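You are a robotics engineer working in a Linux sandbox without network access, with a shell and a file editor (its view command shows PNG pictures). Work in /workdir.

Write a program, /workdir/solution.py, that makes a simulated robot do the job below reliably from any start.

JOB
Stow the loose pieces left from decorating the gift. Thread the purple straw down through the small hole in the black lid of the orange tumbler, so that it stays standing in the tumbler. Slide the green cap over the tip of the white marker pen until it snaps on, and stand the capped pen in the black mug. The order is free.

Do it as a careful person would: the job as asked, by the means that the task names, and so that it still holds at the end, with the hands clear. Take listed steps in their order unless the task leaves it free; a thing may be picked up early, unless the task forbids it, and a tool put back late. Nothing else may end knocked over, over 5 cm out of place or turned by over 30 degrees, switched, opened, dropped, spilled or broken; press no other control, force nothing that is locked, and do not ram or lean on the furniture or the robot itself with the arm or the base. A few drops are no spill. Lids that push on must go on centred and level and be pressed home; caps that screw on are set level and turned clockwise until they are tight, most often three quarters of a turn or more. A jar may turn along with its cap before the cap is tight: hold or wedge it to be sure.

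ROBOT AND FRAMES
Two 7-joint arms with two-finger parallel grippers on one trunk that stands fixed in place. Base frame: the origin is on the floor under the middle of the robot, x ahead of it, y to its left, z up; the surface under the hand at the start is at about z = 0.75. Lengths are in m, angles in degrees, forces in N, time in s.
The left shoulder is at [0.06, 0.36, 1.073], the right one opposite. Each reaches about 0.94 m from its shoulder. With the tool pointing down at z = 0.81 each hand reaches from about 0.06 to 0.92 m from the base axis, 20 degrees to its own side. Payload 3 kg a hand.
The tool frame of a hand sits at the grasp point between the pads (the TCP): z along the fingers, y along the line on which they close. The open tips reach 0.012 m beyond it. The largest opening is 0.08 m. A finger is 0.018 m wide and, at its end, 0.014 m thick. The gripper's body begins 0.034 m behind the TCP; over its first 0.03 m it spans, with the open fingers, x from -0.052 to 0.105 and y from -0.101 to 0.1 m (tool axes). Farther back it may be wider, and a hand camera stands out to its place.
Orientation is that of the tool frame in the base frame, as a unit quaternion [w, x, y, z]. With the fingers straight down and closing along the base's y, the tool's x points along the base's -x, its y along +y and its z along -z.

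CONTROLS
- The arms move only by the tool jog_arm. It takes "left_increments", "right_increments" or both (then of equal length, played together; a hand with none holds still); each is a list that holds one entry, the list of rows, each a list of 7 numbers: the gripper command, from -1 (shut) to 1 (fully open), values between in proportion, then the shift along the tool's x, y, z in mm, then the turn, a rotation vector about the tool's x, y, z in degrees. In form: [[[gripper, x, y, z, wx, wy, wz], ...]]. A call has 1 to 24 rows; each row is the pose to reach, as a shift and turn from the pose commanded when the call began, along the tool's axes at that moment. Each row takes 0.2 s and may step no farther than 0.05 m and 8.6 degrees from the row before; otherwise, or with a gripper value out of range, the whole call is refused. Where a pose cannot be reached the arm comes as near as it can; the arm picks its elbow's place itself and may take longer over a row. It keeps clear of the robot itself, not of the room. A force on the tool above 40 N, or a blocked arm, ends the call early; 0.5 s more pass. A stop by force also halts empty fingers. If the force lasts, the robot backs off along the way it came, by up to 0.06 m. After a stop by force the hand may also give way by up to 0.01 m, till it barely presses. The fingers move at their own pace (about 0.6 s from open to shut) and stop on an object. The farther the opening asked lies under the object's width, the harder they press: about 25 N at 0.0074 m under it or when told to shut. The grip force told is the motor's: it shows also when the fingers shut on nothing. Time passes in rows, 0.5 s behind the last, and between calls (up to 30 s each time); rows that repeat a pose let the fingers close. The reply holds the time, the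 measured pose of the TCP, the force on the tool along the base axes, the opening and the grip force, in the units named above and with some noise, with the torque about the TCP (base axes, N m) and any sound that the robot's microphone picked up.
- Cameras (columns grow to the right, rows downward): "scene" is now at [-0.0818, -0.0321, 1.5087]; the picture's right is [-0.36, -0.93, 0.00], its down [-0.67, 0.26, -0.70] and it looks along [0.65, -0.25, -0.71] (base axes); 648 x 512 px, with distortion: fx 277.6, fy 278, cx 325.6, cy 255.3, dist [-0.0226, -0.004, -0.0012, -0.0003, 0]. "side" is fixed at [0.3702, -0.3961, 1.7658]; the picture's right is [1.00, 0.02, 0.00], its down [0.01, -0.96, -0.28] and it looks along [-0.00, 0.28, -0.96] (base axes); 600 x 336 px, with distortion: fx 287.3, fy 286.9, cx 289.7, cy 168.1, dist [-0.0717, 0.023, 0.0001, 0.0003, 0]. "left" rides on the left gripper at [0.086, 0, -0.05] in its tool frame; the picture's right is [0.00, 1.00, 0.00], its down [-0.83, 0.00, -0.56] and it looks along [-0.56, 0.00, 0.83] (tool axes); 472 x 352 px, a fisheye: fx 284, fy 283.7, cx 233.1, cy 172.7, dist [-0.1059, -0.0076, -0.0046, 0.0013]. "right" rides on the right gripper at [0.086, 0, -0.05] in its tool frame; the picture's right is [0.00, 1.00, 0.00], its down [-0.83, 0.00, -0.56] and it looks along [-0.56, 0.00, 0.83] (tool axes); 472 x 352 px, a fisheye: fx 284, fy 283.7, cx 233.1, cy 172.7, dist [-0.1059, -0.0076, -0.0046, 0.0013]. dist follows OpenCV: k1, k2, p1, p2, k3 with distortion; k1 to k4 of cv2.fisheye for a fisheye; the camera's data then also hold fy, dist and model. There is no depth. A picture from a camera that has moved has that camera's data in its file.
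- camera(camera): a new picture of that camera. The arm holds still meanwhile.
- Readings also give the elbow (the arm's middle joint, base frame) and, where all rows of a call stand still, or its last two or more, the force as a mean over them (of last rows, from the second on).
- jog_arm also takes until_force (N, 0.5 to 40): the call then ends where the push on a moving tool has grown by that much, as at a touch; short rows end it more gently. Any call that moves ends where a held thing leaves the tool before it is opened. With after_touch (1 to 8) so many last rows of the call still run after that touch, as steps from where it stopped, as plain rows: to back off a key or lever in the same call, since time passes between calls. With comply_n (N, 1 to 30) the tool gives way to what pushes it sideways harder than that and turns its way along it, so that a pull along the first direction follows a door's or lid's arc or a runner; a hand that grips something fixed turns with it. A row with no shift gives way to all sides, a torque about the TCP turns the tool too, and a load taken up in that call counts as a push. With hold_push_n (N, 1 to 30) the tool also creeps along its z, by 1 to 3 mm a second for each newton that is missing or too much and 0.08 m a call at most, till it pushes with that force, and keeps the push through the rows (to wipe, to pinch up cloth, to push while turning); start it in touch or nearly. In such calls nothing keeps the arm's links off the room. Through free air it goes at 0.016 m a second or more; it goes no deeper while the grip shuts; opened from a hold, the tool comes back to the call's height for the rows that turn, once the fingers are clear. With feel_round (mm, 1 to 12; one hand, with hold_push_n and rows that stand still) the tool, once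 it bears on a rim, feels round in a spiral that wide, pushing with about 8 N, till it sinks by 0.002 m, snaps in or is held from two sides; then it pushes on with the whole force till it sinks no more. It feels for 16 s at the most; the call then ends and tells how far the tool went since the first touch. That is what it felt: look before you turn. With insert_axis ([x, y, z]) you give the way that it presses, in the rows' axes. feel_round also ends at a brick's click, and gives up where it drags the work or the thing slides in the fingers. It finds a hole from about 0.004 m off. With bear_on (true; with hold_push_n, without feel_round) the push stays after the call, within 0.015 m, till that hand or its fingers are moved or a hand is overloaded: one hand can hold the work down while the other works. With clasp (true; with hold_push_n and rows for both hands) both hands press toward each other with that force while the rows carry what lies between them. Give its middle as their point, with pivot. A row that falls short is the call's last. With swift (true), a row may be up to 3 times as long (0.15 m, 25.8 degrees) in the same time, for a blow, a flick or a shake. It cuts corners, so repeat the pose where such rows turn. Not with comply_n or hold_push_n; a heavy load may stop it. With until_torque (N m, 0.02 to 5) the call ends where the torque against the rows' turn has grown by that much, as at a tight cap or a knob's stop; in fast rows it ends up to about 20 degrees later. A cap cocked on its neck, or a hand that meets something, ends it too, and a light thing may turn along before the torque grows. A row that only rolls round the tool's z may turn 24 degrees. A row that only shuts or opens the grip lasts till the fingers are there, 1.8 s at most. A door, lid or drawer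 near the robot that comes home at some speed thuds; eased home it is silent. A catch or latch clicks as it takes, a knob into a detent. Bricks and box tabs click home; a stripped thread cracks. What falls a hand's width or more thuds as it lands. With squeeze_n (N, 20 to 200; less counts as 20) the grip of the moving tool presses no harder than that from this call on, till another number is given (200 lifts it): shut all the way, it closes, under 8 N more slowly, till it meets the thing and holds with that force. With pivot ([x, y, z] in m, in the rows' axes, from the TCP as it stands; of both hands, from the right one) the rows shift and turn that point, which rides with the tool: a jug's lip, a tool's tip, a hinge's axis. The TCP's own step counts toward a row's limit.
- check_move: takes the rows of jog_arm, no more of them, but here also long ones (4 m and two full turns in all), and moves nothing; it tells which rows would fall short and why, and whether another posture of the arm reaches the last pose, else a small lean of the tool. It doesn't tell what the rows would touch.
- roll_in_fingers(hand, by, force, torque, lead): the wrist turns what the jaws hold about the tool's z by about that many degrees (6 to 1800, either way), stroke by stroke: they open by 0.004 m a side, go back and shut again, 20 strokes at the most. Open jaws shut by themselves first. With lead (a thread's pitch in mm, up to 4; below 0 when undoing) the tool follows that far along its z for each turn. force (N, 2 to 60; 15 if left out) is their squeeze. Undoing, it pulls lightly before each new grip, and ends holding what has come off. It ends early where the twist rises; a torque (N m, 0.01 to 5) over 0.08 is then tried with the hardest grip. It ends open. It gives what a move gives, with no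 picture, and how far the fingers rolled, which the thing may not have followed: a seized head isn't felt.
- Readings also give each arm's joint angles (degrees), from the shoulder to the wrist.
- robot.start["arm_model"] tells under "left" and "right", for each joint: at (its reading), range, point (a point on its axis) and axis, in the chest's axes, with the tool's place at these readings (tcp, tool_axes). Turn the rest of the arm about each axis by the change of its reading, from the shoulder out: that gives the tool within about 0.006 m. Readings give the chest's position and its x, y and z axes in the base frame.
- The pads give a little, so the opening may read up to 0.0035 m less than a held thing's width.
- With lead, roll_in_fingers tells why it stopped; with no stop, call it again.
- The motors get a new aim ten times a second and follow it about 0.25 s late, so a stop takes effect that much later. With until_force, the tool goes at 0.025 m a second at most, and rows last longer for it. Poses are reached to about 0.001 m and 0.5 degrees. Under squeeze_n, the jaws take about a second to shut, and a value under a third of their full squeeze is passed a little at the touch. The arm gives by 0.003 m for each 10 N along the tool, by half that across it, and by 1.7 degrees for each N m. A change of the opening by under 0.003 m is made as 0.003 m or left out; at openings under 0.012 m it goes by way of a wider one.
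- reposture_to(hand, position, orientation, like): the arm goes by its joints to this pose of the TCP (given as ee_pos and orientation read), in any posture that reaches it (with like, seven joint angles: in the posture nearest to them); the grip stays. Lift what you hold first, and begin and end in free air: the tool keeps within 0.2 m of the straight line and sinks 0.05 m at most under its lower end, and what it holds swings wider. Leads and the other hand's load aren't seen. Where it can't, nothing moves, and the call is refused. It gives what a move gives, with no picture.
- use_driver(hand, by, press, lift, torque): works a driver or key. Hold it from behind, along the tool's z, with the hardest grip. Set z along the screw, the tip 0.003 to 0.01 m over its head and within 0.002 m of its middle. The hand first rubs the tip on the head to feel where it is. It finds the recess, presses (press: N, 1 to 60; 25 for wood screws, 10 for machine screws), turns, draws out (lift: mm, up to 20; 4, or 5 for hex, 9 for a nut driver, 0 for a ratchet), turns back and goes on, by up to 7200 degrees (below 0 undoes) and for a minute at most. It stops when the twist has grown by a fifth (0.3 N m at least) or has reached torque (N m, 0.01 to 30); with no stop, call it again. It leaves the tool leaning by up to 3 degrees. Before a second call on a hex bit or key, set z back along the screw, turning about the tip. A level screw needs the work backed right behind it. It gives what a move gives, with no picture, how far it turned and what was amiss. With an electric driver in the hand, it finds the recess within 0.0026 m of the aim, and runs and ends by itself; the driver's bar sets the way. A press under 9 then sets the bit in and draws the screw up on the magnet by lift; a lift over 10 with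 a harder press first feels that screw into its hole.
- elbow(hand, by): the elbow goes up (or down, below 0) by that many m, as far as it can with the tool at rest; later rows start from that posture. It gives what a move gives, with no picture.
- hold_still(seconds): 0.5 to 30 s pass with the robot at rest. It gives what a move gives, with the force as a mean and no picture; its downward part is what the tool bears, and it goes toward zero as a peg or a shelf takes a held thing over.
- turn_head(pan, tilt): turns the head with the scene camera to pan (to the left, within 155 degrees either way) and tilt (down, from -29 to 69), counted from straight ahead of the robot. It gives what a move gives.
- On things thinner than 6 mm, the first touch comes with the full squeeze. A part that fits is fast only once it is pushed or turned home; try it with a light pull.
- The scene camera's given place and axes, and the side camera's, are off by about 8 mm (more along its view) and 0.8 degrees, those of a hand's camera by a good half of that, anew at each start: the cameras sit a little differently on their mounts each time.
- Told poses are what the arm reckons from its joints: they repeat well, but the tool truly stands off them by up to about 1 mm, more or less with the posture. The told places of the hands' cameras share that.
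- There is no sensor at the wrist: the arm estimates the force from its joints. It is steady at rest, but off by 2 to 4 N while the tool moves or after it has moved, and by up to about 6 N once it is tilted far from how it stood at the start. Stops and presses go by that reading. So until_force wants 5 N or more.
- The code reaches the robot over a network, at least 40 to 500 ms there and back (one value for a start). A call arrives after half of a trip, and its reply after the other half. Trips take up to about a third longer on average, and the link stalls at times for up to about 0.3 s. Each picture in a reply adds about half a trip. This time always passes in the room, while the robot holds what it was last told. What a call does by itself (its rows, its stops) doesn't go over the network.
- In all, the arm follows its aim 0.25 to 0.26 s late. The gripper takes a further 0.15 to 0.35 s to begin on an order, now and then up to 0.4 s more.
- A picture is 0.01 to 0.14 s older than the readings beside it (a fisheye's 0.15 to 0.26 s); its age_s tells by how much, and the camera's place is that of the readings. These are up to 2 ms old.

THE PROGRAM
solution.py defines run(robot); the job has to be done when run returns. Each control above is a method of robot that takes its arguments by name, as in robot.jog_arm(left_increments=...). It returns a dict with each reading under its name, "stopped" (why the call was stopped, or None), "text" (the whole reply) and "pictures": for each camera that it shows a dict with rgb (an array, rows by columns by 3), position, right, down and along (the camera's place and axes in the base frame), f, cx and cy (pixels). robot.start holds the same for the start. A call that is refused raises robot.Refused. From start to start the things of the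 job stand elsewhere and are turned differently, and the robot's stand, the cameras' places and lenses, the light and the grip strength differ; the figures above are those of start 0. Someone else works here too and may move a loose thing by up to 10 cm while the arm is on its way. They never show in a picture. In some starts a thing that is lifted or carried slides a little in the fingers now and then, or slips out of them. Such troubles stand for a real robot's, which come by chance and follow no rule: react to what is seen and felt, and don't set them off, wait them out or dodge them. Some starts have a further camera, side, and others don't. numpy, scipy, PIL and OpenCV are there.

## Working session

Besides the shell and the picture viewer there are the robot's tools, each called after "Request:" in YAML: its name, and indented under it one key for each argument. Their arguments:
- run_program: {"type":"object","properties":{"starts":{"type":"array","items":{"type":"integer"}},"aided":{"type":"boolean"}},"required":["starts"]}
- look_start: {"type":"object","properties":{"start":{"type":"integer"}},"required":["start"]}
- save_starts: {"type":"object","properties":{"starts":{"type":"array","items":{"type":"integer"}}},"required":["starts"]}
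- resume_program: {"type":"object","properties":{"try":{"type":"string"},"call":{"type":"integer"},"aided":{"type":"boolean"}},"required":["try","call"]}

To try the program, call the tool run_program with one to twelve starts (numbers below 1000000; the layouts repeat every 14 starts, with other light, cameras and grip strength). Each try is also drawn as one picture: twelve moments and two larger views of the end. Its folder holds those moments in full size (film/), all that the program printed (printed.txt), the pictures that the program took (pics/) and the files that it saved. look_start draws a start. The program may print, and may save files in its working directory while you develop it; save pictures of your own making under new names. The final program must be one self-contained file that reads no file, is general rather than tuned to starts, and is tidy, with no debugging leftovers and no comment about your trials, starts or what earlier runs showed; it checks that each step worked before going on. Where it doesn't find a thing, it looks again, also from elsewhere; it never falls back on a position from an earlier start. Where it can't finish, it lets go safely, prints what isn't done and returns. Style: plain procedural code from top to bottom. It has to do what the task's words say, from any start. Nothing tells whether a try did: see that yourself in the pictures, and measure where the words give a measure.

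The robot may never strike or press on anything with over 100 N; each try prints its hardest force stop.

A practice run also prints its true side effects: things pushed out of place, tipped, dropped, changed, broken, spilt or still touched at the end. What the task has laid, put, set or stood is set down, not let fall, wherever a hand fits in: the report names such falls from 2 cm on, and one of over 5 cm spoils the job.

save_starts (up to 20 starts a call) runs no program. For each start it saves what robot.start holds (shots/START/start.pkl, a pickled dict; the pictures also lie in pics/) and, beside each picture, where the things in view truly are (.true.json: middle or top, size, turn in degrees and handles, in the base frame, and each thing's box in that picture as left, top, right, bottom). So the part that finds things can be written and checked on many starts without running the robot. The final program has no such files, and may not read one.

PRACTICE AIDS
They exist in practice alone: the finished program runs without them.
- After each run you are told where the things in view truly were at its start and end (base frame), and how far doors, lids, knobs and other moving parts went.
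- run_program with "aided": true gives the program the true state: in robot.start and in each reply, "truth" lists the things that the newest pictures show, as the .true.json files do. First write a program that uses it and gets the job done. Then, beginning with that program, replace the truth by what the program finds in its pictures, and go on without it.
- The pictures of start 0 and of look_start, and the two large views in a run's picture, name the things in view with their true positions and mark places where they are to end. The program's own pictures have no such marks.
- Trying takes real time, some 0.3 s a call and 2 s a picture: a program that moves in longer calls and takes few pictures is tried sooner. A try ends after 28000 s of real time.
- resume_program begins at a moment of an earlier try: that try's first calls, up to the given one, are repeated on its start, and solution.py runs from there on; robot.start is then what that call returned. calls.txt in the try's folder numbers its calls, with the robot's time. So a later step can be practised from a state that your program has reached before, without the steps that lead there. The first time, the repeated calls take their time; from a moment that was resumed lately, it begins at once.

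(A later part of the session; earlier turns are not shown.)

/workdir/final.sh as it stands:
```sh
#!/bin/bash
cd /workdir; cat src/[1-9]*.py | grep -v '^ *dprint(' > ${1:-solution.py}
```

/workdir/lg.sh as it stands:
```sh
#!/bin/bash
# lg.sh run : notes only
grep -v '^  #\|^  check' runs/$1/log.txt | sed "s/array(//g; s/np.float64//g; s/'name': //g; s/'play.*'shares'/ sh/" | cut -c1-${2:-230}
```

```bash
cd /workdir && cat src/60_grasp.py
```

```text
# ------------------------------------------------- picking up and laying down

def length_of(thing):
    return SHAPES[thing["name"]][-1][1]


def reversed_rod(thing):
    return {**thing, "origin": point_on(thing, length_of(thing)), "axis": -thing["axis"]}


def placed(thing, position, frame):
    """A thing that is given in a tool's axes, in the base frame."""
    return {**thing, "origin": position + frame @ thing["origin"], "axis": frame @ thing["axis"]}


def between_pads(hand, thing):
    """The thing with the play that the hand's flat pads leave it."""
    position, frame = tool_pose(hand)
    return {**thing, "play": (position, frame, [0.005, 0.001, 0.005, 0.015, 0.06, 0.015]),
            "gripped": (position - thing["origin"]) @ thing["axis"]}


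def in_hand(hand):
    return between_pads(hand, placed(state["held"][hand], *tool_pose(hand)))


def note_held(hand, thing):
    position, frame = tool_pose(hand)
    state["held"][hand] = {"name": thing["name"], "origin": frame.T @ (thing["origin"] - position),
                           "axis": frame.T @ thing["axis"]}


def note_gripped(hand, thing):
    """Notes a thing that the jaws have just shut on, and so drawn into their middle plane."""
    note_held(hand, thing)
    held = state["held"][hand]
    if abs(held["axis"][1]) < 0.9:
        distance = -held["origin"] @ held["axis"]
        axis = unit(held["axis"] * [1, 0, 1])
        held.update(origin=point_on(held, distance) * [1, 0, 1] - distance * axis, axis=axis)


def well_held(hand):
    """Whether the job can go on from the way that the thing sits in this hand."""
    held = state["held"][hand]
    if held.get("astray"):
        return False
    if hand == "left":
        return held["name"] in ("cap", "capped pen") and held["axis"][2] > 0.93
    return held["axis"][0] > 0.93 and abs(held["origin"] @ held["axis"] + GRIP[held["name"]]) < GRIP_PLAY[held["name"]]


def obstruction(points, thing=None):
    """For each group of points, a cost for those that no recent picture shows before bare cloth or the thing."""
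    doubtful = points[..., 0] > state["edge"] + 0.04
    for shot in state["views"]:
        clear = shot["clear"].copy()
        if thing:
            line = project(shot, point_on(thing, np.linspace(0, length_of(thing), 12)[:, None]))
            width = 2 * (SHAPES[thing["name"]][0][2] + 0.006) / pixel_size(shot, middle_of(thing))[0]
            cv2.polylines(clear, [np.int32(line[line[:, 0] > -100])], False, 1.0, int(width) + 1)
        doubtful[doubtful] = sample(clear, project(shot, points[doubtful])) < 0.5
    return 3 * np.sqrt(doubtful.sum(axis=-1))


def gripper_points(position, frame):
    """Points in the lower part of a gripper and its camera, with a little room to spare."""
    levels = (-0.031, -0.045, -0.06, -0.09)
    body = [(x, y, z) for x in np.linspace(-0.036, 0.036, 9) for y in np.linspace(-0.11, 0.11, 23) for z in levels]
    profile = [(x, z) for x in (-0.055, -0.045) for z in levels]
    profile += [(x, z - 0.4 * (0.11 - x)) for x in np.linspace(0.06, 0.12, 7) for z in (-0.04, -0.055, -0.08)]
    fittings = [(x, y, z) for x, z in profile for y in np.linspace(-0.028, 0.028, 7)]
    fingers = [(x, side * y, 0.003) for x in (-0.01, 0, 0.01) for y in (0.018, 0.026, 0.033) for side in (1, -1)]
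    return position + np.array(body + fittings + fingers) @ frame.T


def strain(hand, position, frame):
    """0 for a pose that suits the arm, more toward the ends of its reach and of the last joint's turn."""
    arm = position - 0.21 * frame[:, 2] - SHOULDER[hand]
    reach = np.hypot(arm[0], arm[1])
    joint = SIDE[hand] * (wrist_yaw(hand, position, frame)[1] - 180 - bearing(arm))
    overturn = max(joint - 119, -209 - joint)
    return (30 * (ramp(reach, 0.315, 0.295) + ramp(reach, 0.76, 0.8) + ramp(overturn, 37, 47))
            + ramp(reach, 0.37, 0.31) + 2 * ramp(reach, 0.7, 0.78) + ramp(overturn, -20, 30))


def crowding(hand, position, frame, body):
    """A cost for a pose in which hand or wrist meets the mug or the tumbler, or has met something before."""
    cost = sum(10 for there, axes in state["blocked"]
               if np.linalg.norm(position - there) < 0.02 and np.abs(np.sum(frame * axes, axis=0)).min() > 0.975)
    for name, radius in (("mug", 0.039), ("lid", 0.049)):
        if name in state["seen"]:
            top = state["seen"][name]
            depth = np.minimum(radius - level_distance(body, top), top[2] - body[:, 2])
            cost += 30 * ramp(depth.max(), 0.0, 0.01)
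    flange = position - 0.21 * frame[:, 2]
    if "lid" in state["seen"] and flange[2] < LID_TOP + 0.06:
        wrist = flange + 0.088 * unit(across(SHOULDER[hand] - flange, frame[:, 2]))
        gaps = level_distance(np.array([(position + flange) / 2, flange, wrist]), state["seen"]["lid"])
        cost += 40 * ramp(np.min(gaps - [0.1, 0.1, 0.14]), 0.01, -0.02)
    return cost


def effort(poses, thing=None):
    """For each (hand, position, frame): 0 if it is easy, more where the arm strains or something is in the way."""
    bodies = np.array([gripper_points(*pose[1:]) for pose in poses])
    return obstruction(bodies, thing) + [strain(*pose) + crowding(*pose, body) for pose, body in zip(poses, bodies)]


def skimming(point, frame):
    """The TCP's position over this point at which the fingertips just clear the table."""
    return point * [1, 1, 0] + (TABLE + 0.0011 + np.abs(frame[2]) @ [0.009, 0, 0.012]) * UP


def working_grasps(thing):
    """The grasps that the job can go on from, each as (cost, hand, position, frame, thing)."""
    name = thing["name"]
    if thing["axis"][2] < -0.9:
        return [(abs(yaw - 180) / 90, "left", point_on(thing, CAP_GRIP), down_frame(yaw), thing)
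                for yaw in range(0, 360, 15)]
    if name == "straw":
        options = [(0, way, 0, down_frame(bearing(way["axis"]), -7)) for way in (thing, reversed_rod(thing))]
    else:
        options = [((askew / 13) ** 2 + 100 * shift, thing, shift, down_frame(bearing(thing["axis"]) + askew))
                   for askew in range(-24, 25, 8) for shift in ((0, 0.008) if name == "pen" else (0,))]
    return [(cost, "right", skimming(point_on(way, GRIP[name] + shift), frame), frame, way)
            for cost, way, shift, frame in options]


def passing_grasps(thing):
    """Grasps that only serve to carry the thing to a better place. Some lean, to get in beside what stands near."""
    if thing["axis"][2] < -0.9:
        return [(DETOUR + pitch / 10, hand, point_on(thing, CAP_GRIP), down_frame(yaw, pitch), thing)
                for hand in HANDS for yaw in range(0, 360, 20) for pitch in (0, LEAN)]
    end, yaw = PEN_SHOULDER if thing["name"] == "pen" else length_of(thing), bearing(thing["axis"])
    options = [((turn / 13) ** 2 + pitch / 10 + 20 * abs(distance - end / 2),
                point_on(thing, distance), yaw + way + turn, pitch)
               for distance in np.linspace(0.01, end - 0.01, 7) for way in (0, 180) for turn in (-32, -16, 0, 16, 32)
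               for pitch in ((0,) if thing["name"] == "straw" else (0, LEAN))]
    if thing["name"] == "cap":
        options += [(5, middle_of(thing) - 0.007 * heading(yaw + way), yaw + way, LEAN) for way in (90, 270)]
    return [(DETOUR + cost, hand, skimming(point, down_frame(*angles)), down_frame(*angles), thing)
            for hand in HANDS for cost, point, *angles in options]


def come_down(robot, hand, position):
    """Comes down slowly till it is there or touches something. Returns how far above the position it ended."""
    glide(robot, hand, position, step=0.005, until_force=7)
    return tool_pose(hand)[0][2] - position[2]


def first_in_reach(robot, poses, costs):
    """The index of the cheapest (hand, position, frame) that its arm can get to, with the other hand out of the way."""
    for index in np.argsort(costs)[:25]:
        hand, position, frame = poses[index]
        if costs[index] < 40:
            park(robot, OTHER[hand], position[1])
            if in_reach(robot, hand, position, frame):
                return index
    raise RuntimeError("there is no room for the hand")


def mouth_sorted(shot, cap):
    """A lying cap with its axis toward its mouth, which shows as a dark hole in the end that has it."""
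    near = cap if (shot["place"] - middle_of(cap)) @ cap["axis"] > 0 else reversed_rod(cap)
    line = point_on(near, CAP_LENGTH) + np.array([[-0.007], [-0.002], [0.002], [0.007]]) * np.cross(UP, near["axis"])
    green = sample(shot["rgb"][..., 1], project(shot, line))
    dprint("mouth", green)
    return {**(near if green[1:3].mean() < 0.8 * green[::3].min() else reversed_rod(near)), "sorted": True}


def pick_up(robot, thing):
    """Takes the thing by the easiest grasp; if the hand for that is full, it lays its load down first.

    Returns the hand and whether the job can go on from that grasp."""
    working = working_grasps(thing)
    grasps = working + passing_grasps(thing)
    poses = [grasp[1:4] for grasp in grasps]
    costs = effort(poses, thing) + [grasp[0] for grasp in grasps]
    costs[len(working):] += [2 * DETOUR * holding(hand) for hand, _, _ in poses[len(working):]]
    choice = first_in_reach(robot, poses, costs)
    _, hand, position, frame, thing = grasps[choice]
    if holding(hand):
        lay_down(robot, hand)
        survey(robot, [])
        return pick_up(robot, thing)
    dprint("grasp", thing["name"], hand, choice, len(working), position, bearing(frame[:, 0]), costs[choice], np.round(costs[:len(working)], 1))

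    by_ends = abs(thing["axis"] @ frame[:, 1]) > 0.9
    width = length_of(thing) if by_ends else 2 * SHAPES[thing["name"]][0][2]
    opening = max(width + 0.015, 0.036)
    state["grip"][hand] = opening / 0.04 - 1
    move(robot, hand, [position[0], position[1], TRAVEL_HEIGHT], frame)
    move(robot, hand, position + 0.085 * UP, step=0.025)
    shot = look_at_table(robot, hand)
    closer, = refine([shot], [on_table(thing)], (24, 12, 6, 3))
    dprint("closer", middle_of(closer) - middle_of(thing), closer["shares"])
    expect(closer["shares"][0] > 0.45, f"the {thing['name']} has been moved")
    standing = thing["axis"][2] < -0.9
    if thing["name"] == "cap" and not standing and "sorted" not in thing:
        closer = mouth_sorted(shot, closer)
        if closer["axis"] @ thing["axis"] < 0:
            rise(robot, hand)
            return pick_up(robot, closer)
    turn = turn_onto(thing["axis"], closer["axis"])
    turn = turn_matrix(Rotation.from_matrix(turn).as_rotvec() * UP)
    position = (closer["origin"] + turn @ (position - thing["origin"])) * [1, 1, 0] + position[2] * UP
    frame = turn @ frame

    move(robot, hand, position + 0.075 * UP, frame)
    if come_down(robot, hand, position) > 0.003:
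        state["blocked"].append((position, frame))
        raise RuntimeError(f"something is in the way to the {thing['name']}")
    set_gap(robot, hand, 0)
    note_gripped(hand, closer)
    if abs(finger_gap(hand) - width + 0.001) > 0.003:
        set_gap(robot, hand, opening)
    expect(holding(hand), f"the fingers missed the {thing['name']}")
    rise(robot, hand, TRAVEL_HEIGHT)
    return hand, choice < len(working)


def resting_pose(held):
    """The pitch and the height of the TCP at which a held thing lies or stands on the table."""
    pitch = np.clip((np.degrees(np.arctan2(held["axis"][2], held["axis"][0])) + 32) % 90 - 32, -10, 36)
    pitch = LEAN if abs(held["axis"][1]) > 0.9 else pitch
    frame = down_frame(0, pitch)
    belly = SHAPES[held["name"]][0][2] * np.linalg.norm(across(held["axis"], frame[2]))
    hanging = belly - min(frame[2] @ point_on(held, end) for end in (0, length_of(held)))
    return pitch, max(TABLE + hanging, skimming(UP, frame)[2])


def swing_level(robot, hand, position, height):
    """Levels a thing that hangs out of the fingers, by an arc round its lower end as that rests on the table."""
    way = unit((middle_of(in_hand(hand)) - tool_pose(hand)[0]) * [1, 1, 0])
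    top = position + (height + 0.01) * UP
    move(robot, hand, top, step=0.01)
    move(robot, hand, top + 1.1 * height * way, step=0.015)
    arc = [position + height * (np.cos(angle) * UP + 1.1 * (1 - np.sin(angle)) * way)
           for angle in np.linspace(0, np.pi / 2, 23)]
    jog(robot, hand, [(place, state["aim"][hand][1]) for place in arc + [position]], until_force=12)
    return tool_pose(hand)[0][2] - position[2]


def lay_down(robot, hand):
    """Sets the held thing down on bare cloth, where and how it is easy to take up again."""
    held = state["held"][hand]
    pitch, height = resting_pose(held)
    here, facing = state["aim"][hand]
    poses = [(hand, np.array([state["edge"] + x, y, height]), down_frame(yaw, pitch))
             for x in (0.08, 0.13, 0.18) for y in np.arange(-0.45, 0.46, 0.05) for yaw in range(0, 360, 30)
             if abs(y - np.clip(here[1], -0.3, 0.3)) < 0.3]
    places = np.array([position for _, position, _ in poses])
    laid = [placed(held, *pose[1:]) for pose in poses]
    lines = np.array([point_on(thing, np.linspace(-0.04, length_of(held) + 0.04, 20)[:, None]) for thing in laid])
    lines = lines * [1, 1, 0] + (TABLE + 0.012) * UP
    costs = effort(poses) + [angle_between(frame[:, 0], facing[:, 0]) / 180 for _, _, frame in poses]
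    costs += 5 * level_distance(places, here)
    if "lid" in state["seen"]:
        costs += 8 * ramp(level_distance(places, state["seen"]["lid"]), 0.27, 0.2)
    costs += 30 * ramp(lines[..., 0].min(axis=1) - state["edge"], 0.06, 0.0)
    costs += 2 * obstruction(np.hstack([lines + 0.02 * heading(way) for way in (0, 90, 180, 270)]))
    again = [grasp for thing in laid for grasp in sorted(working_grasps(thing), key=lambda grasp: grasp[0])[:2]]
    costs += (effort([grasp[1:4] for grasp in again]) + [grasp[0] for grasp in again]).reshape(-1, 2).min(axis=1)
    _, position, frame = poses[first_in_reach(robot, poses, costs - costs.min())]
    dprint("lay", held, position, bearing(frame[:, 0]), costs.min())

    rise(robot, hand)
    move(robot, hand, [position[0], position[1], state["aim"][hand][0][2]], frame)
    move(robot, hand, position + max(length_of(held), 0.09) * UP, step=0.025)
    short = come_down(robot, hand, position)
    if short > 0.015 and holding(hand) and abs(in_hand(hand)["axis"][2]) < 0.7:
        short = swing_level(robot, hand, position, short)
    if short > 0.025 and holding(hand):
        state["blocked"].append((position, frame))
        raise RuntimeError(f"something is in the way of the {held['name']}")
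    state["seen"][held["name"]] = middle_of(in_hand(hand))
    set_gap(robot, hand, max(finger_gap(hand) + 0.015, 0.036))
    rise(robot, hand)
    set_gap(robot, hand, 0)
    expect(not holding(hand), f"the {held['name']} clings to a finger")
    state["grip"][hand] = 0.0
    park(robot, hand)


def take_stock(robot, names, afresh):
    """Looks over the table for the named things, and lays down what the job can't go on with, or all if afresh."""
    survey(robot, names)
    for hand in HANDS:
        if holding(hand) and (afresh or state["held"][hand]["name"] not in names or not well_held(hand)):
            lay_down(robot, hand)


def mouth_is_forward(robot):
    """Checks from close by which way round the right hand has the cap."""
    note_held("right", mouth_sorted(look(robot, "right"), in_hand("right")))
    return state["held"]["right"]["axis"][0] > 0


def fetch(robot, hand, name):
    """Gets the named thing into a grasp that the job can go on from, by way of a better place if need be."""
    for _ in range(4):
        taker, ready = pick_up(robot, find(robot, hand, name))
        if ready and (name != "cap" or taker == "left" or mouth_is_forward(robot)):
            return
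        lay_down(robot, taker)
    raise RuntimeError(f"the {name} can't be gripped as it has to be")


def track(shots, hand):
    """A rough search for the held thing, in case it has slid or swung between the pads."""
    thing = in_hand(hand)
    pivot, frame, _ = thing["play"]
    shape = [(0.0, 0.06, 0.004, "purple")] if thing["name"] == "straw" else SHAPES[thing["name"]]
    grid = np.meshgrid(np.arange(-45.0, 46), [-1.2, 0, 1.2], 0.003 * np.arange(-10, 11), 0.004 * np.arange(-2, 3))
    swing, skew, slide, shift = (values.reshape(-1, 1) for values in grid)
    sideways = np.cross(frame[:, 1], thing["axis"])
    turns = Rotation.from_rotvec(swing * frame[:, 1] + skew * sideways, degrees=True)
    origins = pivot + turns.apply(thing["origin"] - pivot + slide * thing["axis"] + shift * sideways)
    axes = turns.apply(thing["axis"])
    scores = sum(likeness(shot, shape, origins, axes) for shot in shots)
    best = np.argmax(scores - (np.abs(swing) / 400 + np.abs(skew) / 50 + 3 * np.abs(slide) + 6 * np.abs(shift))[:, 0])
    return between_pads(hand, {**thing, "origin": origins[best], "axis": axes[best]})


def expect_in_sight(hand, seen):
    """A held thing that the pictures don't bear out has gone astray in the fingers, and has to be taken anew."""
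    state["held"][hand]["astray"] = not seen
    expect(seen, f"the {state['held'][hand]['name']} can't be made out in the fingers")


def sight_held(shot, hand):
    """How the hand's own camera sees the held thing: where it was, unless another pose fits clearly better."""
    kept, = refine([shot], [in_hand(hand)], (12, 6, 3))
    found, = refine([shot], [track([shot], hand)], (24, 12, 6, 3))
    dprint("sight", hand, kept["shares"], found["shares"], np.linalg.norm(kept["origin"] - found["origin"]))
    thing = found if found["shares"][0] > kept["shares"][0] + 0.05 else kept
    expect_in_sight(hand, thing["shares"][0] > 0.3)
    note_held(hand, thing)


def measure_held(robot):
    """Looks with both hands' cameras at how the things sit in the fingers."""
    shots = {hand: look(robot, hand) for hand in HANDS}
    holders = [hand for hand in HANDS if holding(hand)]
    expect(holders, "nothing is left in the fingers")
    for hand in holders:
        sight_held(shots[hand], hand)
    for hand, thing in zip(holders, refine(list(shots.values()), [in_hand(hand) for hand in holders], (16, 8, 4, 3))):
        note_held(hand, thing)
        dprint("held", hand, state["held"][hand], thing["shares"])


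def steer(robot, hand, distance, place, direction=None, step=0.004, **options):
    """Brings the point at this distance along the held thing to a place, and the thing's axis to a direction."""
    thing, position = in_hand(hand), tool_pose(hand)[0]
    askew = direction is not None and angle_between(thing["axis"], direction) > 0.7
    turn = turn_onto(thing["axis"], direction) if askew else np.eye(3)
    shift = place - turn @ (point_on(thing, distance) - position) - position
    aim = state["aim"][hand]
    stopped = glide(robot, hand, aim[0] + shift, turn @ aim[1], step, **options)
    expect(holding(hand), f"the {thing['name']} slipped out")
    return stopped


def line_up(robot, hand, distance, place, direction):
    """Steers till the arm's own readings put the point on the line through place along direction."""
    for _ in range(4):
        if np.linalg.norm(across(point_on(in_hand(hand), distance) - place, direction)) < 0.0004:
            break
        steer(robot, hand, distance, place, until_force=7)
```

```bash
cd /workdir && cat src/70_pen.py src/80_straw.py src/90_run.py
```

```text
# ----------------------------------------------------------------- the pen

def hold_out(robot, way):
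    """The right hand holds its thing out toward the left one, slanting upward, beside the tumbler."""
    lid, height = state["seen"]["lid"], 0.2 if way > 0 else 0.23
    place = np.array([np.clip(lid[0] - 0.02, 0.39, 0.47), np.clip(lid[1] + 0.2, 0.1, 0.3), TABLE + height])
    frame = frame_of([0, 1, -1], way * SLANT)
    park(robot, "left", place[1])
    move(robot, "right", place + 0.03 * UP, frame)
    move(robot, "right", place, turn_onto(frame @ state["held"]["right"]["axis"], way * SLANT) @ frame)
    move(robot, "left", place + 0.19 * SLANT, frame_of(-SLANT, [-1, 0, 0]))


def bring_cap(robot, distance, step=0.004, **options):
    """Puts the cap's mouth on the pen's axis, at this distance from the pen's tail."""
    pen = in_hand("right")
    stopped = steer(robot, "left", CAP_LENGTH, point_on(pen, distance), -pen["axis"], step, **options)
    expect(holding("right"), "the pen slipped out")
    return stopped


def mouth_offset():
    """Where the cap's mouth is: how far along the pen, and how far off its axis."""
    pen = in_hand("right")
    offset = point_on(in_hand("left"), CAP_LENGTH) - pen["origin"]
    return offset @ pen["axis"], np.linalg.norm(across(offset, pen["axis"]))


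def slide_cap_on(robot):
    """Both hands' cameras watch the joint, from two sides, while the cap goes over the nib and the neck."""
    expect(holding("left") and holding("right"), "a part slipped out")
    hold_out(robot, 1)
    measure_held(robot)
    expect(well_held("left") and well_held("right"), "a part has slid too far in the fingers")
    bring_cap(robot, PEN_TIP + 0.02, step=0.015)
    bring_cap(robot, PEN_TIP + 0.005, until_force=8)
    measure_held(robot)
    dprint("mouth", mouth_offset())
    bring_cap(robot, PEN_TIP + 0.003, until_force=8)
    for trial in range(9):
        bring_cap(robot, PEN_NECK + 0.003, until_force=8)
        measure_held(robot)
        dprint("mouth", mouth_offset())
        if mouth_offset()[1] < 0.0015:
            pen = in_hand("right")
            aside = 0.0007 * (trial > 2) * turn_matrix(2.4 * trial * pen["axis"]) @ unit(np.cross(UP, pen["axis"]))
            line_up(robot, "left", CAP_LENGTH, point_on(pen, PEN_NECK + 0.002) + aside, pen["axis"])
            steer(robot, "left", CAP_LENGTH, point_on(pen, PEN_SHOULDER) + aside, step=0.002, until_force=8)
            dprint("pushed", mouth_offset())
            if mouth_offset()[0] < PEN_NECK - 0.01:
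                state["capped"] = True
                return
    raise RuntimeError("the cap won't go over the pen's neck")


def snapped():
    return "snap" in state["heard"]


def press_cap_home(robot):
    """Pushes the cap on in short steps till it is heard to snap."""
    for force in (14, 14, 14, 18, 22, 26, 30):
        if not snapped():
            farther = state["aim"]["left"][0] + 0.003 * in_hand("left")["axis"]
            glide(robot, "left", farther, step=0.001, until_force=force)
            expect(holding("left") and holding("right"), "a part slipped out")
    expect(snapped(), "the cap didn't snap on")


def leave_pen_to_left_hand(robot):
    state["held"]["left"]["name"] = "capped pen" if state["capped"] else "cap"
    set_gap(robot, "right", 0.04)
    back_off(robot, "right", 0.07)
    park(robot, "right")


def hand_over(robot):
    """The left hand takes the cap, with or without the pen in it, end on from the right hand."""
    state["grip"]["left"] = 0.034 / 0.04 - 1
    hold_out(robot, -1)
    for distance in (-0.06, -0.02):
        measure_held(robot)
        expect(well_held("right"), "the cap has slid too far in the fingers")
        thing = in_hand("right")
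        move(robot, "left", point_on(thing, distance), frame_of(thing["axis"], [-1, 0, 0]), step=0.015)
    measure_held(robot)
    thing = in_hand("right")
    move(robot, "left", point_on(thing, -0.015), frame_of(thing["axis"], [-1, 0, 0]))
    move(robot, "left", point_on(thing, CAP_GRIP), step=0.004, until_force=8)
    set_gap(robot, "left", 0)
    note_gripped("left", thing)
    if finger_gap("left") < 0.014:
        set_gap(robot, "left", 0.034)
    expect(holding("left"), "the left hand missed the cap")
    if state["capped"]:
        press_cap_home(robot)
    leave_pen_to_left_hand(robot)


def take_cap(robot):
    """A standing cap is taken from above; one that lies is picked up by the right hand and passed on."""
    if not holding("right") or state["held"]["right"]["name"] == "pen":
        fetch(robot, "left", "capped pen" if state["capped"] else "cap")
    if holding("right") and state["held"]["right"]["name"] != "pen":
        hand_over(robot)


def stands_in(shot, name, foot, radius, tilt):
    """How well a shot shows the named thing's top, with its foot within radius of a place and leaning up to tilt."""
    grid = np.meshgrid(np.linspace(0, radius, 4), range(0, 360, 30), np.linspace(0, tilt, 14), range(0, 360, 8))
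    off, off_way, lean, lean_way = (values.ravel() for values in grid)
    axes = heading(lean_way) * np.sin(np.radians(lean))[:, None] + UP * np.cos(np.radians(lean))[:, None]
    tops = foot + off[:, None] * heading(off_way) + axes * SHAPES[name][-1][1]
    _, _, width, colour = SHAPES[name][0]
    return likeness(shot, [(0.0, 0.04, width, colour)], tops, -axes).max()


def pen_is_in_mug(robot):
    mug = state["seen"]["mug"]
    scores = []
    for aside in (0.07, -0.07):
        shot = hover(robot, "left", mug + [0, aside, 0], 0.38)
        scores.append(stands_in(shot, "capped pen", mug * [1, 1, 0] + MUG_FLOOR * UP, 0.028, 36))
    dprint("in mug", scores)
    return min(scores) > 0.7


def stand_pen_in_mug(robot):
    """Lowers the pen to the mug's floor, opens, and leaves sideways so that the pen can't come along."""
    for _ in range(5):
        mug = state["seen"]["mug"]
        poses = [("left", mug + 0.038 * UP, down_frame(yaw)) for yaw in (180, 160, 200, 135, 225, 110, 250)]
        frame = poses[np.argmin(effort(poses) + 0.5 * np.arange(len(poses)))][2]
        move(robot, "left", mug + 0.15 * UP, frame, step=0.03)
        shot = look(robot, "left")
        sight_held(shot, "left")
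        match = spot(shot, "mug")
        dprint("mug", match.get("origin"), match["rating"], state["held"]["left"])
        if match["rating"] < 0.35:
            find(robot, "left", "mug")
            continue
        state["seen"]["mug"] = match["origin"]
        if np.linalg.norm(match["origin"] - mug) < 0.015:
            break
    else:
        raise RuntimeError("the mug doesn't stay in view")
    centre = state["seen"]["mug"] * [1, 1, 0]
    steer(robot, "left", CAPPED_LENGTH, centre + (MUG_RIM + 0.015) * UP, -UP)
    touched = steer(robot, "left", CAPPED_LENGTH, centre + (MUG_FLOOR - 0.008) * UP, step=0.005, until_force=7)
    dprint("tail", point_on(in_hand("left"), CAPPED_LENGTH), touched)
    tail = point_on(in_hand("left"), CAPPED_LENGTH)
    expect(touched and tail[2] < MUG_FLOOR + 0.012, "the pen didn't reach the mug's floor")
    mug, = refine([look(robot, "left")], [as_last_seen("mug")], (12, 6, 3))
    dprint("around", mug["shares"], mug["origin"] - state["seen"]["mug"])
    expect(mug["shares"][0] > 0.25, "the mug is no longer round the pen")
    set_gap(robot, "left", 0.06)
    position, frame = state["aim"]["left"]
    move(robot, "left", position + 0.065 * frame[:, 0], step=0.008)
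    rise(robot, "left")


def stow_pen(robot, afresh):
    take_stock(robot, ["lid", "mug"] + (["capped pen"] if state["capped"] else ["cap", "pen"]), afresh)
    for name in ("lid", "mug"):
        if name not in state["seen"]:
            find(robot, "left", name)
    if snapped() and not any(holding(hand) for hand in HANDS) and pen_is_in_mug(robot):
        return
    for _ in range(2):
        if not holding("left"):
            take_cap(robot)
        if not holding("right") and not snapped():
            fetch(robot, "right", "pen")
    if not snapped():
        slide_cap_on(robot)
        press_cap_home(robot)
        leave_pen_to_left_hand(robot)
    stand_pen_in_mug(robot)
    expect(pen_is_in_mug(robot), "the pen isn't in the mug")


# --------------------------------------------------------------- the straw

def view_lid(robot, way):
    """The left hand's camera looks at the lid from this side, from above and well clear of the straw."""
    hole = state["seen"]["lid"]
    glide(robot, "left", *viewing_pose(hole + 0.02 * UP, hole + 0.18 * UP + 0.21 * heading(way)))
    return look(robot, "left")


def straw_is_in_tumbler(robot, ways):
    scores = []
    for way in ways:
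        shot = view_lid(robot, way)
        lid = spot(shot, "lid")
        foot = lid["origin"] * [1, 1, 0] + TUMBLER_FLOOR * UP if lid["rating"] > 0.4 else None
        scores.append(0 if foot is None else stands_in(shot, "straw", foot, 0.004, 3))
    dprint("in tumbler", scores)
    return min(scores) > 0.6


def hold_straw_upright(robot):
    """Carries the straw over the tumbler, hanging from the level right hand. Returns the way that the hand points."""
    hole = state["seen"]["lid"]
    yaw = next((yaw for yaw in (90, 105) if level_distance(hole - 0.22 * heading(yaw), SHOULDER["right"]) > 0.31), 120)
    park(robot, "left")
    rise(robot, "right")
    move(robot, "right", [max(hole[0], 0.42), hole[1] - 0.28, travel_height("right")], down_frame(yaw))
    move(robot, "right", hole - 0.15 * heading(yaw) + 0.25 * UP, down_frame(yaw, 83))
    steer(robot, "right", 0.0, hole + 0.035 * UP, UP, step=0.025)
    return yaw


def measure_straw(robot, ways):
    """Fits the straw and the lid together in shots from both ways. Returns how far the tip is from over the hole."""
    shots = []
    for way in ways:
        shots.append(view_lid(robot, way))
        straw, = refine(shots[-1:], [track(shots[-1:], "right")], (10, 5, 3))
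        dprint("straw seen", straw["shares"])
        expect_in_sight("right", straw["shares"][0] > 0.15)
    lid = max((spot(shot, "lid") for shot in shots), key=lambda match: match["rating"])
    expect(lid["rating"] > 0.4, "the lid isn't in view")
    straw, lid = refine(shots, [track(shots, "right"), on_table(lid)], (10, 5, 3, 3))
    dprint("straw", straw["origin"], straw["axis"], straw["shares"], "lid", lid["origin"], lid["shares"], lid["rating"])
    state["seen"]["lid"] = lid["origin"]
    expect_in_sight("right", straw["shares"].min() > 0.15)
    note_held("right", straw)
    return level_distance(straw["origin"], lid["origin"])


def thread_straw(robot, ways):
    """Lines the tip up over the hole from two sides, and goes down once it is seen to have gone in."""
    for _ in range(8):
        ways.reverse()
        off = measure_straw(robot, ways)
        hole, straw = state["seen"]["lid"], in_hand("right")
        if off > 0.002 or angle_between(straw["axis"], UP) > 1.2 or straw["origin"][2] > hole[2] + 0.015:
            if off > 0.008:
                steer(robot, "right", 0.0, hole + 0.025 * UP, UP, step=0.01)
            steer(robot, "right", 0.0, hole + 0.009 * UP, UP, until_force=7)
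            continue
        steer(robot, "right", 0.0, hole + 0.004 * UP, step=0.002, until_force=7)
        line_up(robot, "right", 0.0, hole + 0.004 * UP, UP)
        dprint("tip", in_hand("right")["origin"] - hole)
        blocked = steer(robot, "right", 0.0, hole - 0.014 * UP, step=0.0015, until_force=6)
        if not blocked and straw_passes_hole(robot):
            return
        steer(robot, "right", 0.0, in_hand("right")["origin"] * [1, 1, 0] + (hole[2] + 0.012) * UP)
    raise RuntimeError("the straw won't go into the hole")


def straw_passes_hole(robot):
    shot = look(robot, "left")
    hole = state["seen"]["lid"]
    straw, lid = refine([shot], [in_hand("right"), as_last_seen("lid")], (12, 6, 3))
    crossing = point_on(straw, (hole[2] - straw["origin"][2]) / straw["axis"][2])
    sideways = unit(np.cross(UP, hole - shot["place"]))
    dprint("passes", (crossing - lid["origin"]) @ sideways, lid["origin"] - hole, straw["shares"], lid["shares"])
    return (straw["shares"][0] > 0.12 and lid["shares"][0] > 0.4 and abs((crossing - lid["origin"]) @ sideways) < 0.003
            and np.linalg.norm(lid["origin"] - hole) < 0.01)


def lower_straw(robot):
    """Down to the tumbler's floor, or as far as the gripper stays clear of the lid; then the hand opens and leaves."""
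    hole = state["seen"]["lid"] * [1, 1, 0]
    steer(robot, "right", 0.0, hole + (LID_TOP - 0.08) * UP, step=0.005, until_force=7)
    expect(straw_passes_hole(robot), "the straw is not in the hole")
    lowest = in_hand("right")["origin"][2] - (tool_pose("right")[0][2] - LID_TOP - 0.031)
    steer(robot, "right", 0.0, hole + max(TUMBLER_FLOOR, lowest) * UP, step=0.005, until_force=7)
    dprint("bottom", in_hand("right")["origin"], lowest)
    expect(in_hand("right")["origin"][2] < TUMBLER_FLOOR + 0.04, "the straw is stuck")
    set_gap(robot, "right", 0.024)
    back_off(robot, "right", 0.07)
    rise(robot, "right", TABLE + 0.3)


def stow_straw(robot, afresh):
    ways = [70, 130]
    take_stock(robot, ["lid", "straw"], afresh)
    if not holding("right"):
        find(robot, "left", "lid")
        if state["carried"] and straw_is_in_tumbler(robot, ways):
            return
        fetch(robot, "right", "straw")
    state["carried"] = True
    yaw = hold_straw_upright(robot)
    ways = [yaw - 20, yaw + 40]
    thread_straw(robot, ways)
    lower_straw(robot)
    expect(straw_is_in_tumbler(robot, ways[::-1]), "the straw doesn't stand in the tumbler")


# ----------------------------------------------------------------- the job

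def regroup(robot):
    """After a setback: notes what was lost, takes the hands apart, and lifts them straight up."""
    state["reading"] = robot.hold_still(seconds=1)
    for hand in HANDS:
        if state["grip"][hand] == -1 and not holding(hand):
            state["seen"][state["held"][hand]["name"]] = tool_pose(hand)[0]
            set_gap(robot, hand, 0.04)
    together = np.linalg.norm(tool_pose("left")[0] - tool_pose("right")[0]) < 0.2
    if together and holding("left") and state["capped"] and snapped():
        leave_pen_to_left_hand(robot)
    elif together and not (holding("right") and state["held"]["right"]["name"] == "straw"):
        state["capped"] = state["capped"] and not holding("left")
        back_off(robot, "left", 0.08)
    if holding("right") and state["held"]["right"]["name"] == "straw" and abs(in_hand("right")["axis"][2]) > 0.8:
        rise(robot, "right", TABLE + 0.45)
    for hand in HANDS:
        rise(robot, hand, TABLE + 0.3)
    for hand in sorted(HANDS, key=lambda which: -SIDE[which] * state["aim"][which][0][1]):
        park(robot, hand)


def attempt(step, *arguments):
    """Runs a step. Returns what went wrong, if anything did."""
    try:
        step(*arguments)
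    except Exception as trouble:
        dprint(_tb.format_exc() if not isinstance(trouble, RuntimeError) else "")
        print("Setback:", trouble)
        return repr(trouble)
    return None


def keep_trying(robot, step, tries):
    """Runs a step till it goes through. It starts with empty hands, and again after the same setback twice running."""
    earlier = trouble = None
    for _ in range(tries):
        earlier, trouble = trouble, attempt(step, robot, trouble == earlier)
        if not trouble:
            return True
        if attempt(regroup, robot):
            attempt(regroup, robot)
    return False


def withdraw(robot, afresh):
    """Leaves both hands empty, high up and to their own sides."""
    if any(holding(hand) for hand in HANDS):
        take_stock(robot, [], afresh)
    for hand in HANDS:
        rise(robot, hand, TABLE + 0.3)
        park(robot, hand)


def run(robot):
    state.update(reading=robot.start, heard="", views=[], blocked=[], seen={}, held={}, edge=0.25,
                 capped=False, carried=False,
                 grip={hand: 1.0 for hand in HANDS}, mount={hand: np.zeros(6) for hand in HANDS})
    state["aim"] = {hand: tool_pose(hand) for hand in HANDS}
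    for hand in HANDS:
        attempt(calibrate, robot, hand)
    if not keep_trying(robot, stow_pen, TRIES):
        print("Not done: the capped pen is not in the mug")
    if not keep_trying(robot, stow_straw, TRIES):
        print("Not done: the straw is not in the tumbler")
    if not keep_trying(robot, withdraw, 3):
        print("Not done: the hands are not empty and clear")
```

```bash
cd /workdir && ./final.sh final_031.py && cp final_021.py solution.py && ./lg.sh 030_start1 200 | head -80; grep -n "force" runs/030_start1/log.txt | grep -v until_force | head
```

```text
*** CASE cap2
grasp cap left 11 24 [0.4159 0.2077 0.788 ] 165.0 0.16666666666666666 [5.  4.8 4.7 5.7 4.3 5.4 1.  3.8 5.9 4.7 4.6 0.2 3.  3.2 0.3 0.5 0.7 0.8 1.3 4.7 7.1 6.  5.9 1.8]
closer [-0.0001  0.002  -0.    ] [0.9783]
grasp pen right 6 14 [0.401  0.1534 0.7631] 90.67137460999572 0.9346861386449564 [3.4 4.2 1.7 2.5 1.4 2.2 0.9 1.7 1.2 2.  2.1 2.9 3.9 4.7]
closer [-0.0017  0.0021 -0.    ] [0.9427]
grasp pen right 4 14 [0.3878 0.1347 0.7631] 73.44451949147793 0.538168604897405 [3.4 4.2 1.5 2.3 0.5 1.3 1.  1.8 1.3 2.1 2.3 3.1 4.  4.9]
closer [-0.0006  0.0024  0.0001] [0.9603]
*** LET GO left [0.4276 0.2799 1.0852]
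sight right [0.6834] [0.6395] 0.005026321741374149
held right {'pen', 'origin': [-0.0366, -0.0003,  0.0013]), 'axis': [0.9999, 0.0061, 0.0118])} [0.5426 0.6692]

Setback: the cap slipped out
lay {'pen', 'origin': [-0.0366, -0.0003,  0.0013]), 'axis': [0.9999, 0.0061, 0.0118])} [ 0.462  -0.4     0.7632] 150.0 0.27850838006461265
grasp cap right 3 7 [0.4214 0.2791 0.7631] 100.49050584820931 1.6766657217329122 [29.3  3.4  2.2  1.7  1.9  2.9  4.6]
closer [ 0.0006  0.002  -0.    ] [1.]
mouth [79.8996 35.8398 28.3863 87.2844]
mouth [112.9756  27.474   27.5408 114.3744]
sight right [0.6] [0.5518] 0.001656453615370131
held right {'cap', 'origin': [-0.0362,  0.0002,  0.0032]), 'axis': [ 0.9994,  0.0036, -0.0353])} [0.7    0.6384]
sight right [0.754] [0.4555] 0.007485376804441648
held right {'cap', 'origin': [-0.0358,  0.0001,  0.0034]), 'axis': [ 0.9992,  0.0088, -0.0379])} [0.6786 0.753 ]
sight right [0.76] [0.7687] 0.000999944047841558
held right {'cap', 'origin': [-0.0363, -0.0001,  0.0037]), 'axis': [ 0.9993,  0.0131, -0.0344])} [0.7143 0.7372]
grasp pen right 6 14 [ 0.462  -0.405   0.7631] 149.50714764337926 0.0 [3.4 4.2 1.5 2.3 0.4 1.2 0.  0.8 0.4 1.2 1.5 2.3 3.4 4.2]
closer [-0.0002  0.0017  0.0001] [0.9592]
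sight left [0.8667] [0.8667] 8.436223924810406e-06
sight right [0.6952] [0.6532] 0.006198102460080172
held left {'cap', 'origin': [-0.0003, -0.0005, -0.0089]), 'axis': [-0.0247, -0.0028,  0.9997])} [0.9 0. ]
held right {'pen', 'origin': [-0.0352, -0.0003,  0.0005]), 'axis': [0.9997, 0.0077, 0.0211])} [0.5493 0.6888]
sight left [0.7009] [0.704] 0.0031551995671851474
sight right [0.6893] [0.6181] 0.006872848544729362
held left {'cap', 'origin': [-0.0005, -0.0005, -0.0094]), 'axis': [-0.0049, -0.0016,  1.    ])} [0.6798 0.3   ]
held right {'pen', 'origin': [-0.0353, -0.0004,  0.0006]), 'axis': [0.9998, 0.0071, 0.0211])} [0.4396 0.6884]
mouth ((0.12317339589857777), (0.0007810025627545493))
sight left [0.7824] [0.7904] 0.00045305300092816605
sight right [0.5215] [0.5357] 0.0005013237151838343
held left {'cap', 'origin': [-0.0007, -0.0008, -0.0095]), 'axis': [-0.0138, -0.002 ,  0.9999])} [0.7642 0.5667]
held right {'pen', 'origin': [-0.0348, -0.0003,  0.0002]), 'axis': [0.9996, 0.0067, 0.0285])} [0.369  0.5213]
mouth ((0.11073130028180962), (0.0015098163807562802))
sight left [0.7633] [0.7822] 0.0012150365969092272
sight right [0.5254] [0.4242] 0.01356012163778643
held left {'cap', 'origin': [-0.0009, -0.0006, -0.0093]), 'axis': [-0.0053, -0.0006,  1.    ])} [0.7475 0.5   ]
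held right {'pen', 'origin': [-0.0349, -0.0004,  0.0005]), 'axis': [0.9997, 0.0067, 0.0255])} [0.3484 0.5336]
mouth ((0.11090029800992098), (0.0003220514988326781))
pushed ((0.08877386260134171), (0.00027719961213734423))
sight left [0.6474] [0.6521] 0.0021770215429869023
mug [0.5782 0.1299 0.845 ] 0.7426480512251415 {'capped pen', 'origin': [ 0.0019, -0.0004, -0.01  ]), 'axis': [-0.0209, -0.004 ,  0.9998])}
tail [0.5783 0.1303 0.7588] the force on the tool changed by as much as was asked
around [0.3845] [ 0.     -0.0004  0.    ]
in mug [np.float32(1.0), np.float32(1.0)]
grasp straw left 39 2 [ 0.3379 -0.2848  0.7631] 66.35278564094688 6.052136156961411 [31. 48.]
closer [-0.0011  0.0043 -0.    ] [0.8333]
lay {'straw', 'origin': [0.1148, 0.    , 0.0089]), 'axis': [-1.    , -0.    ,  0.0017])} [ 0.412  -0.3     0.7631] 90.0 4.296073030999432
grasp straw right 1 2 [ 0.4127 -0.3986  0.7641] -90.54378710834189 0.19532957689341324 [47.6  0.2]
closer [0.0006 0.0032 0.    ] [1.]
straw seen [0.6875]
straw seen [0.6986]
straw [ 0.4462 -0.035   0.9539] [ 0.0049 -0.0802  0.9968] [0.7031 0.7007] lid [ 0.4482 -0.0498  0.9266] [0.7711 0.9133] 0.8546965081582439
straw seen [0.7969]
straw seen [0.8125]
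straw [ 0.4482 -0.0497  0.9346] [ 0.0006 -0.0038  1.    ] [0.7812 0.8125] lid [ 0.4484 -0.05    0.9266] [0.9306 0.814 ] 0.9166666666666666
tip [-0.0002 -0.0004  0.0046]
passes -9.714754408403131e-05 [-0.0003 -0.0007 -0.0001] [0.8594] [0.8239]
passes -0.00046143155818294767 [-0.0002 -0.0007 -0.0001] [0.6215] [0.8372]
bottom [ 0.4485 -0.0503  0.7535] 0.7479211530095248
in tumbler [np.float32(0.7119912), np.float32(0.71688825)]
205:tail [0.5783 0.1303 0.7588] the force on the tool changed by as much as was asked
```

```bash
cd /workdir && grep -n -i "stop\|40 N\|overload" runs/030_start1/log.txt | cut -c1-330 | head -30; cat src/dev.py; ls runs/030_start1; tail -20 runs/030_start1/printed.txt | cut -c1-300
```

```text
39:  #32 67.3 r 11 [0.3987, 0.1556, 0.9906] F [-0.4, -0.3, 0.2] gap 0.0 [118  42 -74 106  44  67 119]  {'stopped': 'stopped in row 11 (right hand): the held thing left the tool', 'heard': 'thud'}
153:  #121 258.4 r 16 [0.4611, -0.4037, 0.7625] F [-1.5, 1.1, 2.1] gap 0.0356 [ 10  21 -11 152  28   9   4] {'until_force': 7} {'stopped': 'stopped in row 16 (right hand): the force on the tool passed', 'stops so far': '1, the hardest at 40 N'}
154:  #122 260.2 r 3 [0.4611, -0.4036, 0.7626] F [-0.5, 0.4, -0.3] gap 0.0155 [ 10  21 -11 152  28   9   4]  {'stops so far': '1, the hardest at 40 N'}
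155:  #123 263.2 r 11 [0.4608, -0.403, 0.9898] F [0.3, -0.7, 1.5] gap 0.0155 [ 19 -20 -25 151 -11  48  33]  {'stops so far': '1, the hardest at 40 N'}
156:  #124 267.1 r 15 [0.4281, 0.1461, 0.9798] F [-2.2, 0.6, -2.5] gap 0.0149 [ 56  12  -3 124  80  26  74]  {'stops so far': '1, the hardest at 40 N'}
157:  #125 268.4 r 2 [0.428, 0.146, 0.9495] F [-2.6, 0.6, 1.1] gap 0.0149 [ 55  16  -2 123  85  25  68]  {'stops so far': '1, the hardest at 40 N'}
158:  #126 270.8 l 8 [0.4282, 0.2796, 1.0854] F [1.3, 0.1, 1.4] gap 0.0167 [  1 -29  -7 150  44  70 -26]  {'stops so far': '1, the hardest at 40 N'}
165:  #129 274.8 l 5 [0.4283, 0.2486, 1.0454] F [1.6, 0.2, -0.1] gap 0.0167 [  4 -24  -5 153  50  65 -29]  {'stops so far': '1, the hardest at 40 N'}
166:  #130 276.6 l 5 [0.4281, 0.2379, 1.0352] F [2.1, -0.2, 1.3] gap 0.0167 [  5 -23  -4 153  52  63 -30] {'until_force': 8} {'stops so far': '1, the hardest at 40 N'}
174:  #133 279.6 l 2 [0.4275, 0.2366, 1.0332] F [1.1, 0.0, 0.4] gap 0.0167 [  5 -24  -4 154  53  62 -30] {'until_force': 8} {'stops so far': '1, the hardest at 40 N'}
175:  #134 281.2 l 4 [0.4288, 0.2295, 1.0265] F [1.0, 2.0, -0.2] gap 0.0167 [  6 -23  -4 154  54  61 -31] {'until_force': 8} {'stops so far': '1, the hardest at 40 N'}
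183:  #137 284.8 l 2 [0.4272, 0.2298, 1.0266] F [1.5, 1.5, -0.2] gap 0.0167 [  6 -23  -4 155  54  61 -31] {'until_force': 8} {'stops so far': '1, the hardest at 40 N'}
191:  #140 290.6 l 13 [0.4271, 0.2135, 1.0107] F [1.4, 2.3, 2.7] gap 0.0167 [  8 -21  -2 155  57  58 -32] {'until_force': 8} {'stops so far': '1, the hardest at 40 N'}
193:  #141 292.3 l 4 [0.4272, 0.2126, 1.0097] F [1.8, 3.7, 5.0] gap 0.0167 [  8 -21  -2 155  58  57 -32] {'until_force': 14} {'stops so far': '1, the hardest at 40 N'}
194:  #142 294.1 l 5 [0.4279, 0.2113, 1.0085] F [1.2, 7.3, 7.2] gap 0.0167 [  8 -21  -2 155  58  57 -32] {'until_force': 14} {'stops so far': '1, the hardest at 40 N'}
195:  #143 295.9 l 5 [0.4281, 0.2101, 1.0071] F [2.2, 8.9, 7.7] gap 0.0167 [  8 -20  -2 155  58  57 -33] {'until_force': 14} {'heard': 'snap', 'stops so far': '1, the hardest at 40 N'}
196:  #144 297.7 r 3 [0.4281, 0.1458, 0.9495] F [-0.6, 1.6, -1.6] gap 0.04 [ 55  16  -2 123  85  26  68]  {'stops so far': '1, the hardest at 40 N'}
197:  #145 299.9 r 7 [0.4281, 0.096, 0.9996] F [-1.4, 0.1, 1.3] gap 0.04 [ 53   4  -4 131  77  29  74]  {'stops so far': '1, the hardest at 40 N'}
198:  #146 303.7 r 15 [0.4519, -0.4194, 0.99] F [-0.7, -1.5, 1.2] gap 0.04 [ 20 -22 -29 152 -14  48   2]  {'stops so far': '1, the hardest at 40 N'}
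199:  #147 306.5 l 10 [0.5801, 0.1249, 0.9922] F [0.6, 1.0, -0.7] gap 0.0167 [ 10   9  15 120  -3  52  71]  {'stops so far': '1, the hardest at 40 N'}
203:  #149 309.3 l 4 [0.5782, 0.1307, 0.9843] F [0.5, 0.1, 0.6] gap 0.0167 [  9  10  15 120  -2  52  69]  {'stops so far': '1, the hardest at 40 N'}
204:  #150 314.7 l 24 [0.5798, 0.1321, 0.8832] F [0.8, 0.3, 3.0] gap 0.0167 [ 10  20  13 123  -5  39  71] {'until_force': 7} {'stopped': 'stopped in row 23 (left hand): the force on the tool changed', 'stops so far': '1, the hardest at 40 N'}
208:  #152 317.3 l 3 [0.5798, 0.1322, 0.8833] F [0.7, 0.4, 2.0] gap 0.0598 [ 10  20  13 123  -5  39  71]  {'stops so far': '1, the hardest at 40 N'}
209:  #153 320.1 l 10 [0.5333, 0.0861, 0.884] F [1.0, 0.3, 0.5] gap 0.0598 [ 15  17  15 127  -5  37  78]  {'stops so far': '1, the hardest at 40 N'}
210:  #154 322.1 l 6 [0.5328, 0.0857, 0.9897] F [1.0, 0.4, 0.9] gap 0.0598 [ 14   6  16 124   0  51  75]  {'stops so far': '1, the hardest at 40 N'}
211:  #155 324.6 l 8 [0.501, 0.1985, 1.0606] F [1.5, -0.8, 1.3] gap 0.0598 [  8  -6  10 125   5  73  16]  {'stops so far': '1, the hardest at 40 N'}
213:  #157 327.0 l 5 [0.5019, 0.0584, 1.0599] F [0.2, 1.2, 1.7] gap 0.0598 [ 15   5  18 112   6  74  31]  {'stops so far': '1, the hardest at 40 N'}
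216:  #159 331.1 l 13 [0.4239, 0.4984, 1.145] F [1.2, 0.6, 0.2] gap 0.0598 [ -6 -20 -10 126  -8  91 -14]  {'stops so far': '1, the hardest at 40 N'}
218:  #161 333.6 r 6 [0.4261, -0.4991, 1.1454] F [-0.1, -0.1, 1.8] gap 0.04 [ 16 -22 -29 125 -14  92  -8]  {'stops so far': '1, the hardest at 40 N'}
220:  #163 336.7 l 9 [0.4258, 0.1976, 1.1452] F [-0.6, 1.2, 1.8] gap 0.0598 [  8 -18  12 124   9  90  17]  {'stops so far': '1, the hardest at 40 N'}


# ---- dev only
import traceback as _tb, pickle as _pk, time as _t, builtins as _b
_log=open('log.txt','w')
def dprint(*a):
    _b.print(*a,file=_log,flush=True)
class _Proxy:
    def __init__(s,r):
        s.r=r; s.start=r.start; s.Refused=r.Refused; s.calls=[('start',{},r.start)]; s.n=0
    def __getattr__(s,name):
        f=getattr(s.r,name)
        def g(**kw):
            r=f(**kw)
            s.calls.append((name,kw,r))
            if name!='check_move': s.n+=1
            if name=='jog_arm':
                h='left' if 'left_increments' in kw else 'right'
                extra={k:str(v)[:60] for k,v in r.items() if not k.startswith(('left_','right_','chest','head','text','pictures','truth','clock','stopped in')) and 'joints allow' not in k and v is not None}
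                dprint(f"  #{s.n} {r['clock']}",h[0],len(kw[h+'_increments'][0]),r[h+'_ee_pos'],'F',r[h+'_wrist_force'],'gap',r[h+'_finger_gap'],np.round(r[h+'_joint angles']).astype(int),{k:v for k,v in kw.items() if 'incr' not in k} or '',extra or '')
            elif name=='camera':
                dprint(f'  #{s.n} camera',kw['camera'],'idx',len(s.calls)-1,[(t['name'][-4:],t['centre'],t['yaw'],t['tilt']) for t in r.get('truth',[]) if t['name'] in('marker pen','marker cap','straw')] or '')
            elif name=='check_move':
                dprint('  check',r['text'][:150])
            else: dprint(f'  #{s.n}',name,kw,r.get('right_joint angles'))
            return r
        return g
_run=run
def run(robot):
    np.set_printoptions(precision=4,suppress=True,linewidth=200)
    globals()['print']=lambda *a:(dprint(*a),_b.print(*a))
    p=_Proxy(robot)
    try: _run(p)
    finally: _pk.dump(p.calls,open('calls.pkl','wb'))
calls.pkl
calls.txt
film
film.png
log.txt
pics
printed.txt
solution.py
Setback: the cap slipped out
```

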